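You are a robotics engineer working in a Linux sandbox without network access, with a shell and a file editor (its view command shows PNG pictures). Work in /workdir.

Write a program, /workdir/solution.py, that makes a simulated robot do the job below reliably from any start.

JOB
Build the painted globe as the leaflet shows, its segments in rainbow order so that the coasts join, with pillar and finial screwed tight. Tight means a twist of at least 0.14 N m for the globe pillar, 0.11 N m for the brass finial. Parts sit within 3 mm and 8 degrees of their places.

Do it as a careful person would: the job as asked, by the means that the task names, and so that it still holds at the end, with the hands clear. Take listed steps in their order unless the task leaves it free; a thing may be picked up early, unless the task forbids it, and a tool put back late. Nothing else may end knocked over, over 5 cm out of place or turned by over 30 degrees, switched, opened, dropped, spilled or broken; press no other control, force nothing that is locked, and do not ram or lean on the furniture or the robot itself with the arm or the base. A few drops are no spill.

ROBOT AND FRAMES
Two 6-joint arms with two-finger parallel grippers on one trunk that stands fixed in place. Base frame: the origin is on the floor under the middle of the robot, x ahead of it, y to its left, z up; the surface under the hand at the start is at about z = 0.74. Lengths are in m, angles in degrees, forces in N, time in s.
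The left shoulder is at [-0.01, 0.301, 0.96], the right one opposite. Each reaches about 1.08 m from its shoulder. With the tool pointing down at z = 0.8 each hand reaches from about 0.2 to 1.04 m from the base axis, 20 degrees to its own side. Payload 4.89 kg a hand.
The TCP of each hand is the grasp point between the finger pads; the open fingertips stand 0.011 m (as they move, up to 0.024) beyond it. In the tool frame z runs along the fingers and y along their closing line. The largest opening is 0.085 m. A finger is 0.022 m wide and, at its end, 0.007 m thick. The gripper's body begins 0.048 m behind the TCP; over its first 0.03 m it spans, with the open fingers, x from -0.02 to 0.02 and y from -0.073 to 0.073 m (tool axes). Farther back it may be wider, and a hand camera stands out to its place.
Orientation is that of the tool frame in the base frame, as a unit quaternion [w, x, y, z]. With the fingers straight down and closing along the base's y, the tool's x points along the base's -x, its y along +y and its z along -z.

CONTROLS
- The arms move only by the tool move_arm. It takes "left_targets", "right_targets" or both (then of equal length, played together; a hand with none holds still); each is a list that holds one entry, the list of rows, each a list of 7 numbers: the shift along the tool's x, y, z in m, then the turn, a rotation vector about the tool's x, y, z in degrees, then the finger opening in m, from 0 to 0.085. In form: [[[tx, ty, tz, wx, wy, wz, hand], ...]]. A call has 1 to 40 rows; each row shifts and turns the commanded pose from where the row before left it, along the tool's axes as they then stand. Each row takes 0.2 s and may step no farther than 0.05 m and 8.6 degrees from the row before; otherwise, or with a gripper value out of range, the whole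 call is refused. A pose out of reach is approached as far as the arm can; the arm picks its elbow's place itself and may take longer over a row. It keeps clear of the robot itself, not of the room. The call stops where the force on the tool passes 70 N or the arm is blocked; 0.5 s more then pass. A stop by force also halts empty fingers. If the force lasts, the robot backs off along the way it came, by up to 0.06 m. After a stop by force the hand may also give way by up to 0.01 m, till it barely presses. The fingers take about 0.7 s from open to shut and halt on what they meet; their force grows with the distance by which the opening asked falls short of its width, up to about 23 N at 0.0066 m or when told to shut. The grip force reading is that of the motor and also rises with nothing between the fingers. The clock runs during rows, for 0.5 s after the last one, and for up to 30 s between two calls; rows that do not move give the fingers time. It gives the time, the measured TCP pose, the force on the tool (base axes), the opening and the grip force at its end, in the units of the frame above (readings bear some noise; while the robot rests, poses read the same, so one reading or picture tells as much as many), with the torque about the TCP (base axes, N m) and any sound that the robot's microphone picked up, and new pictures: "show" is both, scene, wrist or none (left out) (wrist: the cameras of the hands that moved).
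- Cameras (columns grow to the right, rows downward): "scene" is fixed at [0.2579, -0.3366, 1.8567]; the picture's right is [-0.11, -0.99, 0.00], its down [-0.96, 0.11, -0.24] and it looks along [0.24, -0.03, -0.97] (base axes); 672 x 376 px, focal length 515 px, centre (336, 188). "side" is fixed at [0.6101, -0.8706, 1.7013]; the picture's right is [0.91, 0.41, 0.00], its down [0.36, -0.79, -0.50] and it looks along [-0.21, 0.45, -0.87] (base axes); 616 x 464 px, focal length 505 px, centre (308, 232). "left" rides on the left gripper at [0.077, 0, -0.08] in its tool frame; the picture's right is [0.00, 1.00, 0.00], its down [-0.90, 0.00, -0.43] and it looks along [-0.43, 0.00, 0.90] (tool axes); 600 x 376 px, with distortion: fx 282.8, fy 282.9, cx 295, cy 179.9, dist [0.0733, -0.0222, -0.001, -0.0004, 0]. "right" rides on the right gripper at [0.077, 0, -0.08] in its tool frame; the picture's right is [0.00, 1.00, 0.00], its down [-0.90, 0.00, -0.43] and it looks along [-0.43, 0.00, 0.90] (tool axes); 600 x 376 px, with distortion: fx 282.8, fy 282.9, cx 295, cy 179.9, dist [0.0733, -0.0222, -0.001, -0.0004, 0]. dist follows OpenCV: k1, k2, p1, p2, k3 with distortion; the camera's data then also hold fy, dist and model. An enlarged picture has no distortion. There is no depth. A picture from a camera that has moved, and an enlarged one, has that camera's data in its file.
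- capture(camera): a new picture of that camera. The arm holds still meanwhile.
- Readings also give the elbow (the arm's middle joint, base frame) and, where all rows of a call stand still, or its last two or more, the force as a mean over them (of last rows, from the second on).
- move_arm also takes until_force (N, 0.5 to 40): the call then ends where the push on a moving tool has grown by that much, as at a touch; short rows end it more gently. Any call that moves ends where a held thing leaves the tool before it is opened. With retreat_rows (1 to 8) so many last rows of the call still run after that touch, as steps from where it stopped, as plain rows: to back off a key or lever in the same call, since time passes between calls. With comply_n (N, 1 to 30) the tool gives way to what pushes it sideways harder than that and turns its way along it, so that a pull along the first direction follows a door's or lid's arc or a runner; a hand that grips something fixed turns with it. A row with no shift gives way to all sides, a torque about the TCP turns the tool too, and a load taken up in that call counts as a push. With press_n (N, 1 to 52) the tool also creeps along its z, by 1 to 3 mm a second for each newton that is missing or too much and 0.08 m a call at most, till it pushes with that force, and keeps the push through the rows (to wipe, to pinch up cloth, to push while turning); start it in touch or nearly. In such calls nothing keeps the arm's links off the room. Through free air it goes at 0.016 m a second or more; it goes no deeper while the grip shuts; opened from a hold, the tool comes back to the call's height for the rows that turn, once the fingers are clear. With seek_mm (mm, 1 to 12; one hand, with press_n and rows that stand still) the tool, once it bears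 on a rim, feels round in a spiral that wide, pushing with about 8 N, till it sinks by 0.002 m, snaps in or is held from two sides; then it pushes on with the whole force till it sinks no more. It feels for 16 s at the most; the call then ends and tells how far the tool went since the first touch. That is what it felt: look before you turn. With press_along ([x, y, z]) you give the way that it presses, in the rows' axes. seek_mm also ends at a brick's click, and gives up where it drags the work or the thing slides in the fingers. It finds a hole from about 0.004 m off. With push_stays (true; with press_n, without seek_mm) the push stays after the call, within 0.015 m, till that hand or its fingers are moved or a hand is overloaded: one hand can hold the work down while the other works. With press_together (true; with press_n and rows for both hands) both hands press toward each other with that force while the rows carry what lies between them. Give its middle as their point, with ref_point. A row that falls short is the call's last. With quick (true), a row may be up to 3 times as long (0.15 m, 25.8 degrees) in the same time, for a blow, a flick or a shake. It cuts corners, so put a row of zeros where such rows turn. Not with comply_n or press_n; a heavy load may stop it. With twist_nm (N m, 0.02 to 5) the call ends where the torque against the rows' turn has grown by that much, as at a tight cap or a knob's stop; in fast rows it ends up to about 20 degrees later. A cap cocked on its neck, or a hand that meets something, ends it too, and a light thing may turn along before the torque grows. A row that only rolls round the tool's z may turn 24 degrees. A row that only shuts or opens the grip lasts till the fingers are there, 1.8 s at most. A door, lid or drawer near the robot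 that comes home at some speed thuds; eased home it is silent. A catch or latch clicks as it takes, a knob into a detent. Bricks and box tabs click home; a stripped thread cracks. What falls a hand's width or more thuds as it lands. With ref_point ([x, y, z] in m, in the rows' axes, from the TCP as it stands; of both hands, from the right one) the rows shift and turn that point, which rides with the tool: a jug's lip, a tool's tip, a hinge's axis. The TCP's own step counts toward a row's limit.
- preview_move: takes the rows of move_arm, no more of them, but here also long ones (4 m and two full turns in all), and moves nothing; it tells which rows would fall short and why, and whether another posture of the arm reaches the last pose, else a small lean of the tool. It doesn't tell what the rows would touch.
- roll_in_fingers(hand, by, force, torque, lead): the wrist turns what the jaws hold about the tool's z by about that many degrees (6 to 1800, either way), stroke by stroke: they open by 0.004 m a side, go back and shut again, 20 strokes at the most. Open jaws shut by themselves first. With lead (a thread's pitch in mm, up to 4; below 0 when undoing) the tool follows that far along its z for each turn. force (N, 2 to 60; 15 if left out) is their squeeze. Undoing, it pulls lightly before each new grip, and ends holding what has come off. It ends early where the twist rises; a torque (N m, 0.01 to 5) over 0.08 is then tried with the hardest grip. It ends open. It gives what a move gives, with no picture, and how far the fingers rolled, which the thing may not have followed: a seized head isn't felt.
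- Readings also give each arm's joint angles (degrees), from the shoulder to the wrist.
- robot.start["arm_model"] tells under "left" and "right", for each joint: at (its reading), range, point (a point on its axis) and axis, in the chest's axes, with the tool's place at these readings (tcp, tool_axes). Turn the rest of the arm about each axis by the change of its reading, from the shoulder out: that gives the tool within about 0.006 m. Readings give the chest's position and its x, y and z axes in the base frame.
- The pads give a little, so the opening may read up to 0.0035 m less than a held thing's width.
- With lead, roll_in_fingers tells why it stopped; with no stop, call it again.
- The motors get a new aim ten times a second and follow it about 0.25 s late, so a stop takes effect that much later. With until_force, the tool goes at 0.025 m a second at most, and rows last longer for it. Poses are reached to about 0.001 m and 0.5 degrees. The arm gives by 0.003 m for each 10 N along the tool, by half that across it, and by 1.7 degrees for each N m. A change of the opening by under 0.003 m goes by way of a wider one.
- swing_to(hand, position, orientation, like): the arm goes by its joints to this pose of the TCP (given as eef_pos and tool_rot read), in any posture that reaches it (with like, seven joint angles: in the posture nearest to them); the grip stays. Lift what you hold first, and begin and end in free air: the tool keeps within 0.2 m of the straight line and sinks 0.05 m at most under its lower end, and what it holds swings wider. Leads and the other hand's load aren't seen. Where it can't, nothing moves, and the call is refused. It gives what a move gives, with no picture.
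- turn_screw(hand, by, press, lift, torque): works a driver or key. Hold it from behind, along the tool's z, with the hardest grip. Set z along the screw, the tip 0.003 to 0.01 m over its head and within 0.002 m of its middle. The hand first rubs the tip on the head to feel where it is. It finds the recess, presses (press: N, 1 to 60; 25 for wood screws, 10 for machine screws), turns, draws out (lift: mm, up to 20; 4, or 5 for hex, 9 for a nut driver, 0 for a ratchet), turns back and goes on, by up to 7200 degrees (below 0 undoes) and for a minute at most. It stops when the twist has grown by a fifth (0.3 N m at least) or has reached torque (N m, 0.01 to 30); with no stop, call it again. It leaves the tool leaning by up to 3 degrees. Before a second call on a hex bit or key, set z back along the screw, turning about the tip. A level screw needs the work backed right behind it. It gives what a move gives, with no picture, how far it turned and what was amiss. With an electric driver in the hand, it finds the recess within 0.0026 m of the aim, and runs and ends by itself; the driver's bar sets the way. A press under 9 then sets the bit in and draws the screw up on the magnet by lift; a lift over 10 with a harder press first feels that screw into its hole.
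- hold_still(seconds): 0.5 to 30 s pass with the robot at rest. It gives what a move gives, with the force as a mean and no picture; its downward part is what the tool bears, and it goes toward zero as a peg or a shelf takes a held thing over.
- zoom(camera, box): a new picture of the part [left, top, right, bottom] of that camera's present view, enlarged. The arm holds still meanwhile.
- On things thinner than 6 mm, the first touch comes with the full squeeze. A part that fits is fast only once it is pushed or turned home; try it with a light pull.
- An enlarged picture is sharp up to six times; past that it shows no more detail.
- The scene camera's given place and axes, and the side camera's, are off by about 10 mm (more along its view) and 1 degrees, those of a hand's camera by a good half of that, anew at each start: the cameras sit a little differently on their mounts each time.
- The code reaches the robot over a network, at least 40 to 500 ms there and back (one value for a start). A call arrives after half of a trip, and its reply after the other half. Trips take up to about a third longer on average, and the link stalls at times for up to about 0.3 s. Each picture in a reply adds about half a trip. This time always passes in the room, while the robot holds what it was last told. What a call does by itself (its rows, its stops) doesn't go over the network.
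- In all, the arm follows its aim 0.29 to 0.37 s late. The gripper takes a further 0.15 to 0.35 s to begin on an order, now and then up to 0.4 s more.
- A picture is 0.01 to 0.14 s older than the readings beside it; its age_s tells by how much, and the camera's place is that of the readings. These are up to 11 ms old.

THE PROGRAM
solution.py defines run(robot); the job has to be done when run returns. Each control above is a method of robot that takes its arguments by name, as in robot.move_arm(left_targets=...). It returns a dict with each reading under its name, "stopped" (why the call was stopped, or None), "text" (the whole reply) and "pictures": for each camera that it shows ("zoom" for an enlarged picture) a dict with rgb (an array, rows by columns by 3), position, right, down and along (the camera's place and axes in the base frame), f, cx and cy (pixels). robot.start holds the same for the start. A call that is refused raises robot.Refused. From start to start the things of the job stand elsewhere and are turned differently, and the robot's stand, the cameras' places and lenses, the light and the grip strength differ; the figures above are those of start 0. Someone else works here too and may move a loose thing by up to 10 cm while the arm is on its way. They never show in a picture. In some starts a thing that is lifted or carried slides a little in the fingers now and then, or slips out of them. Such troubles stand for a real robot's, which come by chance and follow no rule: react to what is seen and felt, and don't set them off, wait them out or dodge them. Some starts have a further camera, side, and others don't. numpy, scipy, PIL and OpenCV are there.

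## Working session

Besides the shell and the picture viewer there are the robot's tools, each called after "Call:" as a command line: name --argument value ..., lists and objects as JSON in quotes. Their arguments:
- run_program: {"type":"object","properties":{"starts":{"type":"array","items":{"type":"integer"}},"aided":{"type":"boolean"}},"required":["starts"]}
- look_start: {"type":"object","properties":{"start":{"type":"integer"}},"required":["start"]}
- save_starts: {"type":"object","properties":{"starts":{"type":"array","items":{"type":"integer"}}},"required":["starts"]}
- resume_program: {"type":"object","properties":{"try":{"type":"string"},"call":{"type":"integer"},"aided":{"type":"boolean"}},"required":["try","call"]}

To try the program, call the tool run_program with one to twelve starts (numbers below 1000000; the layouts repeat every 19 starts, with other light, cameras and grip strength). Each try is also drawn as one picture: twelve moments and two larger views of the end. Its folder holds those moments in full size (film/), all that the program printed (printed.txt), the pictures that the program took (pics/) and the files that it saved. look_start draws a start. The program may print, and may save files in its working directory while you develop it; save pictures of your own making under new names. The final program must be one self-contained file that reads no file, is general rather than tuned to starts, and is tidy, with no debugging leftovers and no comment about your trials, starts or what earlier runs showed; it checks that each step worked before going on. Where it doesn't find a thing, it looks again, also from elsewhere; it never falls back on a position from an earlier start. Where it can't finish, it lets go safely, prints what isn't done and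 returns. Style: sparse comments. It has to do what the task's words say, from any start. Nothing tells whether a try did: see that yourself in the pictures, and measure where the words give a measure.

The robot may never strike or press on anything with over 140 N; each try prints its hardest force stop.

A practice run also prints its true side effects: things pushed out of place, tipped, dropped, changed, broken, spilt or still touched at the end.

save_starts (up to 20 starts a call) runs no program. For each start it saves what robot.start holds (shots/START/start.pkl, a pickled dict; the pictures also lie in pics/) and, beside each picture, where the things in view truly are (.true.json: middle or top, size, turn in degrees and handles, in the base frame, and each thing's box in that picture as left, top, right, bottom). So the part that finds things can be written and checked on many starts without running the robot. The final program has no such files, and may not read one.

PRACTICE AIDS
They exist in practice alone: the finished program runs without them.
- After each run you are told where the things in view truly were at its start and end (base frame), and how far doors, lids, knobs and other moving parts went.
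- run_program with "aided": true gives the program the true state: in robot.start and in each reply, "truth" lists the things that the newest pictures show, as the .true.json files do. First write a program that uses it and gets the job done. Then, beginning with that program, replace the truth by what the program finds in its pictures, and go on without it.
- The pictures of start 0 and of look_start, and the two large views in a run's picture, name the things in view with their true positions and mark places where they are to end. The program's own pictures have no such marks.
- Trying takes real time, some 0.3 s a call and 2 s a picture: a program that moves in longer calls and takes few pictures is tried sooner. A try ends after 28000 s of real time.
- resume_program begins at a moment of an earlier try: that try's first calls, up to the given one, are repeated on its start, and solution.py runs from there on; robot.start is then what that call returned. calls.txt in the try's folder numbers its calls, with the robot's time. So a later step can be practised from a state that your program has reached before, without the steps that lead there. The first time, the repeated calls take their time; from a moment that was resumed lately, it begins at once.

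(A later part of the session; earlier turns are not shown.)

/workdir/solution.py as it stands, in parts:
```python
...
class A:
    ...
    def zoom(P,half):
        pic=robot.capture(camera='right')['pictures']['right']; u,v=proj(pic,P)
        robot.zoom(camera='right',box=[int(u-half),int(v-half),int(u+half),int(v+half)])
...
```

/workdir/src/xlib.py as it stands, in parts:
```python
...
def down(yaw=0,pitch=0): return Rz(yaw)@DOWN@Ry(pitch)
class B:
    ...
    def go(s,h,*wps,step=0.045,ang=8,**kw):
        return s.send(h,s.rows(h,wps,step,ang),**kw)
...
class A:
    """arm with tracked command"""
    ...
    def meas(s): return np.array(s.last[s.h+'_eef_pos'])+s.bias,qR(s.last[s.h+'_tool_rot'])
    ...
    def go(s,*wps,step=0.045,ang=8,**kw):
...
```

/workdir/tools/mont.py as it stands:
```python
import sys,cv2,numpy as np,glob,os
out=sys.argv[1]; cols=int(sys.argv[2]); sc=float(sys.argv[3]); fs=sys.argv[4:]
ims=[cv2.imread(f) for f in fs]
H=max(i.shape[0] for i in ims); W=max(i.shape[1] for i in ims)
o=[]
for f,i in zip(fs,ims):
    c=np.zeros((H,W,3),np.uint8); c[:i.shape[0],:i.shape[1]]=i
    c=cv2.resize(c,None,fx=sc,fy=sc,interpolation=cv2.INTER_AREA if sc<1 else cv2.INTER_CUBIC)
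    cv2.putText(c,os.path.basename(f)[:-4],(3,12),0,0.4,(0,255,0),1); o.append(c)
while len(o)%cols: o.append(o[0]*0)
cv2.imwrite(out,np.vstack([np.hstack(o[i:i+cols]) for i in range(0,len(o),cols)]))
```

View /workdir/v/a.png

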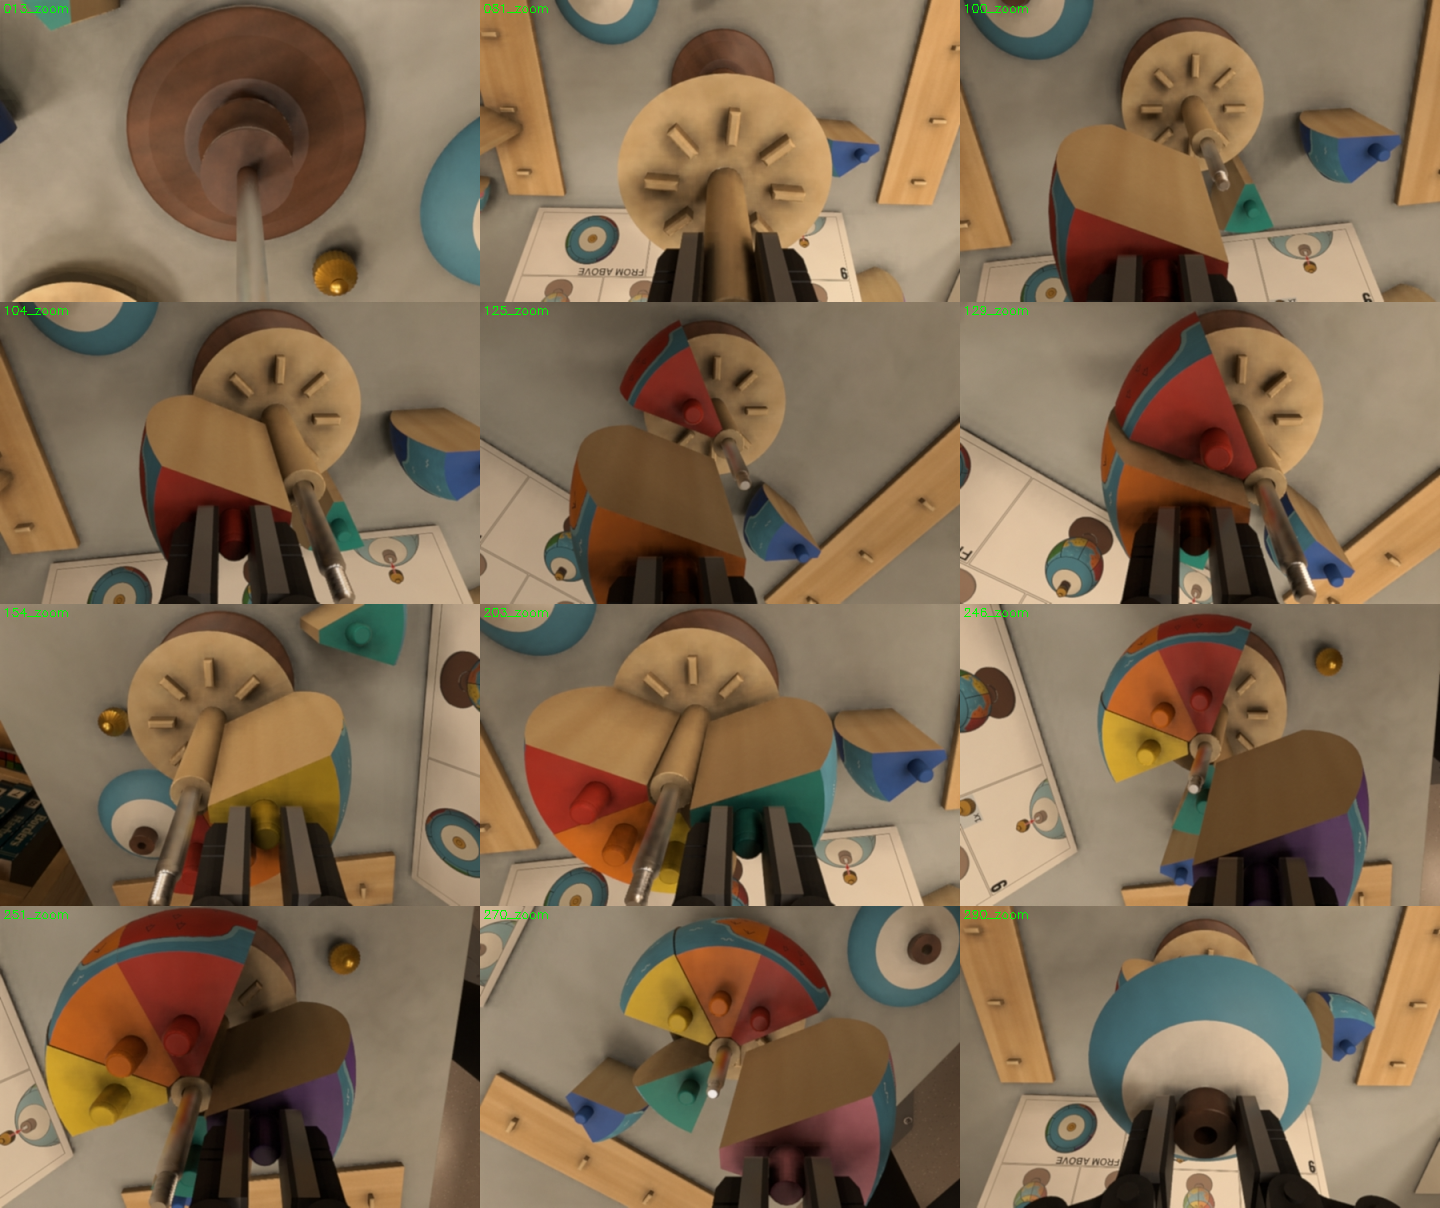

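```bash
cd /workdir; cat > src/a_core.py <<'E'
"""Builds the painted globe: pillar, south cap, eight segments, north cap, finial."""
import itertools

import cv2
import numpy as np
from scipy import ndimage
from scipy.optimize import least_squares
from scipy.spatial.transform import Rotation

MM = 0.001
UP = np.array([0.0, 0.0, 1.0])
RAINBOW = ("red", "orange", "yellow", "green", "teal", "blue", "purple", "pink")


class Trouble(Exception):
    """A step did not work out."""


# ---------------------------------------------------------------- poses

def unit(v):
    return v / np.maximum(np.linalg.norm(v, axis=-1, keepdims=True), 1e-12)


def wrap(angle, period=360):
    return (angle + period / 2) % period - period / 2


def turn(vector):
    return Rotation.from_rotvec(np.array(vector, float), degrees=True).as_matrix()


def turn_of(matrix):
    return Rotation.from_matrix(matrix).as_rotvec(degrees=True)


def rot_x(angle):
    return turn([angle, 0, 0])


def rot_y(angle):
    return turn([0, angle, 0])


def rot_z(angle):
    return turn([0, 0, angle])


def heading(v):
    return np.degrees(np.arctan2(v[1], v[0]))


def tool_down(yaw, pitch=0):
    return rot_z(yaw) @ rot_y(180 + pitch)


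class Pose:
    def __init__(self, p=(0, 0, 0), R=np.eye(3)):
        self.p, self.R = np.array(p, float), np.array(R, float)

    def __matmul__(self, other):
        return Pose(self.p + self.R @ other.p, self.R @ other.R)

    def __call__(self, points):
        return np.asarray(points) @ self.R.T + self.p

    def local(self, points):
        return (points - self.p) @ self.R

    def inv(self):
        return Pose(-self.p @ self.R, self.R.T)

    def shifted(self, shift):
        return Pose(self.p + shift, self.R)

    def at_height(self, z):
        return Pose([*self.p[:2], z], self.R)

    def turned(self, R, about):
        return Pose(about + R @ (self.p - about), R @ self.R)

    def toward(self, other, share):
        return Pose(self.p + share * (other.p - self.p), self.R @ turn(share * turn_of(self.R.T @ other.R)))

    @property
    def yaw(self):
        return heading(self.R[:, 0])

    @property
    def tilt(self):
        return np.degrees(np.arccos(np.clip(self.R[2, 2], -1, 1)))


E
cat > src/x_survey.py <<'E'
CAMERA = Pose([0.077, 0, -0.08], rot_y(-25.47) @ rot_z(90))
def vpose(target,yaw,tilt,dist):
    R=tool_down(yaw,15-tilt); ray=rot_z(yaw)@rot_y(-tilt)@-UP
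    return np.array(target)-ray*dist-R@CAMERA.p,R
def run(robot):
    l=A(robot,'left'); a=A(robot,'right')
    l.go((np.r_[l.p[:2],1.12],None),([0.4,0.45,1.15],None))
    a.go((np.r_[a.p[:2],1.1],None))
    log=[]; T={}; y0=[0]
    def rec(tag,r):
        log.append((tag,{k:v for k,v in a.last.items() if k.startswith('right')},r['pictures']['zoom']))
        for t in r['truth']: T[t['name'],tuple(np.round(t['centre'],1)) if t['name'] in('leaflet','drying board','black spacer') else 0]=t
    for t in robot.start['truth']: T[t['name'],tuple(np.round(t['centre'],1)) if t['name'] in('leaflet','drying board','black spacer') else 0]=t
    def goto(p,R,yaw):
        a.go(((a.p+p)/2,down((y0[0]+yaw)/2)),(p,R),(p,R)); y0[0]=yaw
    for x,y,yaw,tilt in [(.55,-.62,0,10),(.6,-.3,0,15),(.58,.02,0,15),(.72,.05,45,15),(.48,.05,90,15),(.55,-.15,170,15),(.55,-.45,150,15),(.6,-.4,80,30),(.72,-.62,-30,15),(.52,-.58,-90,20),(.58,-.2,-90,25)]:
        p,R=vpose([x,y,.74],yaw,tilt,0.42/np.cos(np.radians(tilt))); goto(p,R,yaw)
        rec('survey',robot.zoom(camera='right',box=[0,0,600,376]))
    names=[k[0] for k,t in T.items() if 'segment' in k[0] and t['tilt']>3]
    rng=np.random.default_rng(int(a.bias[0]*1e7)%1000)
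    names+=list(rng.permutation([k[0] for k,t in T.items() if 'segment' in k[0] and t['tilt']<=3])[:2])+list(rng.permutation(['south cap','north cap','globe pillar','brass finial','weighted globe foot'])[:2])
    for i,n in enumerate(names):
        c=np.array(T[n,0]['centre'])
        for yaw,tilt in [(-70,30),(10,15),(80,30)][::1 if i%2==0 else -1]:
            p,R=vpose(c,yaw,tilt,(1.12-c[2])/np.cos(np.radians(tilt))); goto(p,R,yaw)
            q=(Pose(*a.meas())@CAMERA).local(c); u,v=295+283*q[0]/q[2],180+283*q[1]/q[2]; h=max(32,283*(0.03 if 'finial' in n else 0.075)/q[2])
            rec(n,robot.zoom(camera='right',box=[int(u-h),int(v-h),int(u+h),int(v+h)]))
    pickle.dump((log,list(T.values())),open('log.pkl','wb'))
E
cat src/xlib.py src/a_core.py src/x_survey.py > solution.py
```

```text
(no output)
```

Call:
run_program --starts '[19,24,26,29]' --aided true

```text
start 19: the program ran to its end; ended at 105 s after 62 calls; force stops 0; side effects: none; picture: runs/010_start19/film.png
truly, at the start (base frame, m): weighted globe foot middle [0.543, -0.27, 0.757], turned 86.0 degrees; south cap middle [0.389, -0.166, 0.793], turned 9.0 degrees; red globe segment middle [0.797, -0.015, 0.771], turned 22.0 degrees; orange globe segment middle [0.685, -0.66, 0.79], turned 39.0 degrees; yellow globe segment middle [0.375, -0.305, 0.79], turned 90.0 degrees; green globe segment middle [0.66, 0.062, 0.755], turned -146.0 degrees; teal globe segment middle [0.43, -0.652, 0.79], turned 77.0 degrees; blue globe segment middle [0.419, -0.059, 0.799], turned 177.0 degrees; purple globe segment middle [0.335, 0.033, 0.79], turned -58.0 degrees; pink globe segment middle [0.536, -0.666, 0.79], turned -74.0 degrees; north cap middle [0.403, -0.436, 0.761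], turned -87.0 degrees; globe pillar middle [0.473, 0.039, 0.84], turned -34.0 degrees; brass finial middle [0.573, -0.143, 0.754], turned -143.0 degrees; drying board middle [0.497, -0.55, 0.749], turned -90.0 degrees; drying board middle [0.497, -0.05, 0.749], turned -90.0 degrees; black spacer middle [0.427, 0.13, 0.744], turned -180.0 degrees
truly, at the end (base frame, m): weighted globe foot middle [0.543, -0.27, 0.757], turned 86.0 degrees; south cap middle [0.389, -0.166, 0.793], turned 9.0 degrees; red globe segment middle [0.797, -0.015, 0.771], turned 22.0 degrees; orange globe segment middle [0.685, -0.66, 0.79], turned 39.0 degrees; yellow globe segment middle [0.375, -0.305, 0.79], turned 90.0 degrees; green globe segment middle [0.66, 0.062, 0.755], turned -146.0 degrees; teal globe segment middle [0.43, -0.652, 0.79], turned 77.0 degrees; blue globe segment middle [0.419, -0.059, 0.799], turned 177.0 degrees; purple globe segment middle [0.335, 0.033, 0.79], turned -58.0 degrees; pink globe segment middle [0.536, -0.666, 0.79], turned -74.0 degrees; north cap middle [0.403, -0.436, 0.761], turned -87.0 degrees; globe pillar middle [0.473, 0.039, 0.84], turned -34.0 degrees; brass finial middle [0.573, -0.143, 0.754], turned -143.0 degrees; drying board middle [0.497, -0.05, 0.749], turned -90.0 degrees; red hill wheel middle [0.497, 0.43, 0.748], turned -146.0 degrees; leaflet middle [0.808, -0.304, 0.873], turned -78.0 degrees

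start 24: the program ran to its end; ended at 113 s after 68 calls; force stops 0; side effects: none; picture: runs/010_start24/film.png
truly, at the start (base frame, m): weighted globe foot middle [0.497, -0.35, 0.757], turned -90.0 degrees; south cap middle [0.37, -0.23, 0.793], turned -89.0 degrees; red globe segment middle [0.41, 0.009, 0.771], turned 55.0 degrees; orange globe segment middle [0.637, -0.421, 0.79], turned 97.0 degrees; yellow globe segment middle [0.369, -0.671, 0.79], turned -37.0 degrees; green globe segment middle [0.546, -0.204, 0.79], turned 42.0 degrees; teal globe segment middle [0.603, -0.532, 0.771], turned 61.0 degrees; blue globe segment middle [0.438, -0.119, 0.799], turned -169.0 degrees; purple globe segment middle [0.636, 0.04, 0.77], turned -179.0 degrees; pink globe segment middle [0.468, -0.612, 0.799], turned 86.0 degrees; north cap middle [0.408, -0.477, 0.761], turned -94.0 degrees; globe pillar middle [0.383, -0.33, 0.84], turned -125.0 degrees; brass finial middle [0.656, -0.271, 0.754], turned -38.0 degrees; drying board middle [0.476, -0.093, 0.749], turned -87.0 degrees; green tree wheel middle [0.512, 0.1, 0.748], turned -163.0 degrees; black spacer middle [0.442, 0.116, 0.744], turned 170.0 degrees
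truly, at the end (base frame, m): weighted globe foot middle [0.497, -0.35, 0.757], turned -90.0 degrees; south cap middle [0.37, -0.23, 0.793], turned -89.0 degrees; red globe segment middle [0.41, 0.009, 0.771], turned 55.0 degrees; orange globe segment middle [0.637, -0.421, 0.79], turned 97.0 degrees; yellow globe segment middle [0.369, -0.671, 0.79], turned -37.0 degrees; green globe segment middle [0.546, -0.204, 0.79], turned 42.0 degrees; teal globe segment middle [0.603, -0.532, 0.771], turned 61.0 degrees; blue globe segment middle [0.438, -0.119, 0.799], turned -169.0 degrees; purple globe segment middle [0.636, 0.04, 0.77], turned -179.0 degrees; pink globe segment middle [0.468, -0.612, 0.799], turned 86.0 degrees; north cap middle [0.408, -0.477, 0.761], turned -94.0 degrees; globe pillar middle [0.383, -0.33, 0.84], turned -125.0 degrees; brass finial middle [0.656, -0.271, 0.754], turned -38.0 degrees; drying board middle [0.509, -0.618, 0.749], turned -94.0 degrees; red hill wheel middle [0.497, 0.38, 0.748], turned -146.0 degrees

start 26: the program ran to its end; ended at 86 s after 56 calls; force stops 0; side effects: none; picture: runs/010_start26/film.png
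truly, at the start (base frame, m): weighted globe foot middle [0.559, -0.247, 0.757], turned 144.0 degrees; south cap middle [0.399, -0.134, 0.793], turned -85.0 degrees; red globe segment middle [0.51, 0.094, 0.79], turned 142.0 degrees; orange globe segment middle [0.673, -0.419, 0.79], turned -38.0 degrees; yellow globe segment middle [0.343, -0.533, 0.799], turned -169.0 degrees; green globe segment middle [0.519, -0.022, 0.799], turned -91.0 degrees; teal globe segment middle [0.76, -0.441, 0.79], turned -87.0 degrees; blue globe segment middle [0.348, 0.068, 0.79], turned -46.0 degrees; purple globe segment middle [0.554, -0.133, 0.755], turned 33.0 degrees; pink globe segment middle [0.4, -0.626, 0.79], turned -116.0 degrees; north cap middle [0.396, -0.359, 0.761], turned -89.0 degrees; globe pillar middle [0.603, 0.103, 0.84], turned 18.0 degrees; brass finial middle [0.39, -0.225, 0.754], turned 22.0 degrees; drying board middle [0.497, -0.5, 0.749], turned -90.0 degrees; drying board middle [0.478, -0.018, 0.749], turned -91.0 degrees; leaflet middle [0.806, -0.143, 0.873], turned -95.0 degrees
truly, at the end (base frame, m): weighted globe foot middle [0.559, -0.247, 0.757], turned 144.0 degrees; south cap middle [0.399, -0.134, 0.793], turned -85.0 degrees; red globe segment middle [0.51, 0.094, 0.79], turned 142.0 degrees; orange globe segment middle [0.673, -0.419, 0.79], turned -38.0 degrees; yellow globe segment middle [0.343, -0.533, 0.799], turned -169.0 degrees; green globe segment middle [0.519, -0.022, 0.799], turned -91.0 degrees; teal globe segment middle [0.76, -0.441, 0.79], turned -87.0 degrees; blue globe segment middle [0.348, 0.068, 0.79], turned -46.0 degrees; purple globe segment middle [0.554, -0.133, 0.755], turned 33.0 degrees; pink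 globe segment middle [0.4, -0.626, 0.79], turned -116.0 degrees; north cap middle [0.396, -0.359, 0.761], turned -89.0 degrees; globe pillar middle [0.603, 0.103, 0.84], turned 18.0 degrees; brass finial middle [0.39, -0.225, 0.754], turned 22.0 degrees; drying board middle [0.497, -0.5, 0.749], turned -90.0 degrees; large thumb nut middle [0.397, 0.35, 0.747], turned 180.0 degrees; red hill wheel middle [0.497, 0.48, 0.748], turned -146.0 degrees

start 29: the program ran to its end; ended at 100 s after 68 calls; force stops 0; side effects: none; picture: runs/010_start29/film.png
truly, at the start (base frame, m): weighted globe foot middle [0.497, -0.25, 0.757], turned -90.0 degrees; south cap middle [0.398, -0.111, 0.793], turned -91.0 degrees; red globe segment middle [0.486, 0.031, 0.799], turned -79.0 degrees; orange globe segment middle [0.509, -0.463, 0.799], turned -20.0 degrees; yellow globe segment middle [0.343, -0.519, 0.799], turned -82.0 degrees; green globe segment middle [0.598, -0.09, 0.779], turned 159.0 degrees; teal globe segment middle [0.438, -0.632, 0.79], turned 143.0 degrees; blue globe segment middle [0.337, 0.145, 0.771], turned 134.0 degrees; purple globe segment middle [0.651, 0.087, 0.755], turned -9.0 degrees; pink globe segment middle [0.625, -0.253, 0.79], turned -51.0 degrees; north cap middle [0.372, -0.367, 0.761], turned -92.0 degrees; globe pillar middle [0.575, -0.134, 0.84], turned 132.0 degrees; brass finial middle [0.653, -0.415, 0.754], turned 33.0 degrees; drying board middle [0.506, 0.015, 0.749], turned -97.0 degrees; drying board middle [0.497, -0.5, 0.749], turned -90.0 degrees; green tree wheel middle [0.512, 0.2, 0.748], turned -163.0 degrees
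truly, at the end (base frame, m): weighted globe foot middle [0.497, -0.25, 0.757], turned -90.0 degrees; south cap middle [0.398, -0.111, 0.793], turned -91.0 degrees; red globe segment middle [0.486, 0.031, 0.799], turned -79.0 degrees; orange globe segment middle [0.509, -0.463, 0.799], turned -20.0 degrees; yellow globe segment middle [0.343, -0.519, 0.799], turned -82.0 degrees; green globe segment middle [0.598, -0.09, 0.779], turned 159.0 degrees; teal globe segment middle [0.438, -0.632, 0.79], turned 143.0 degrees; blue globe segment middle [0.337, 0.145, 0.771], turned 134.0 degrees; purple globe segment middle [0.651, 0.087, 0.755], turned -9.0 degrees; pink globe segment middle [0.625, -0.253, 0.79], turned -51.0 degrees; north cap middle [0.372, -0.367, 0.761], turned -92.0 degrees; globe pillar middle [0.575, -0.134, 0.84], turned 132.0 degrees; brass finial middle [0.653, -0.415, 0.754], turned 33.0 degrees; drying board middle [0.497, -0.5, 0.749], turned -90.0 degrees; leaflet middle [0.796, -0.271, 0.873], turned -90.0 degrees; large thumb nut middle [0.397, 0.35, 0.747], turned 180.0 degrees
```

```bash
cd /workdir; d=$(ls -d runs/* | tail -1); df -h /workdir | tail -1; du -sh runs; python3 tools/mont.py v/a.png 4 0.6 $(ls $d/pics/*zoom.png | head -24)
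```

```text
/dev/vda        252G  1.7G   80G   3% /
267M	runs
```

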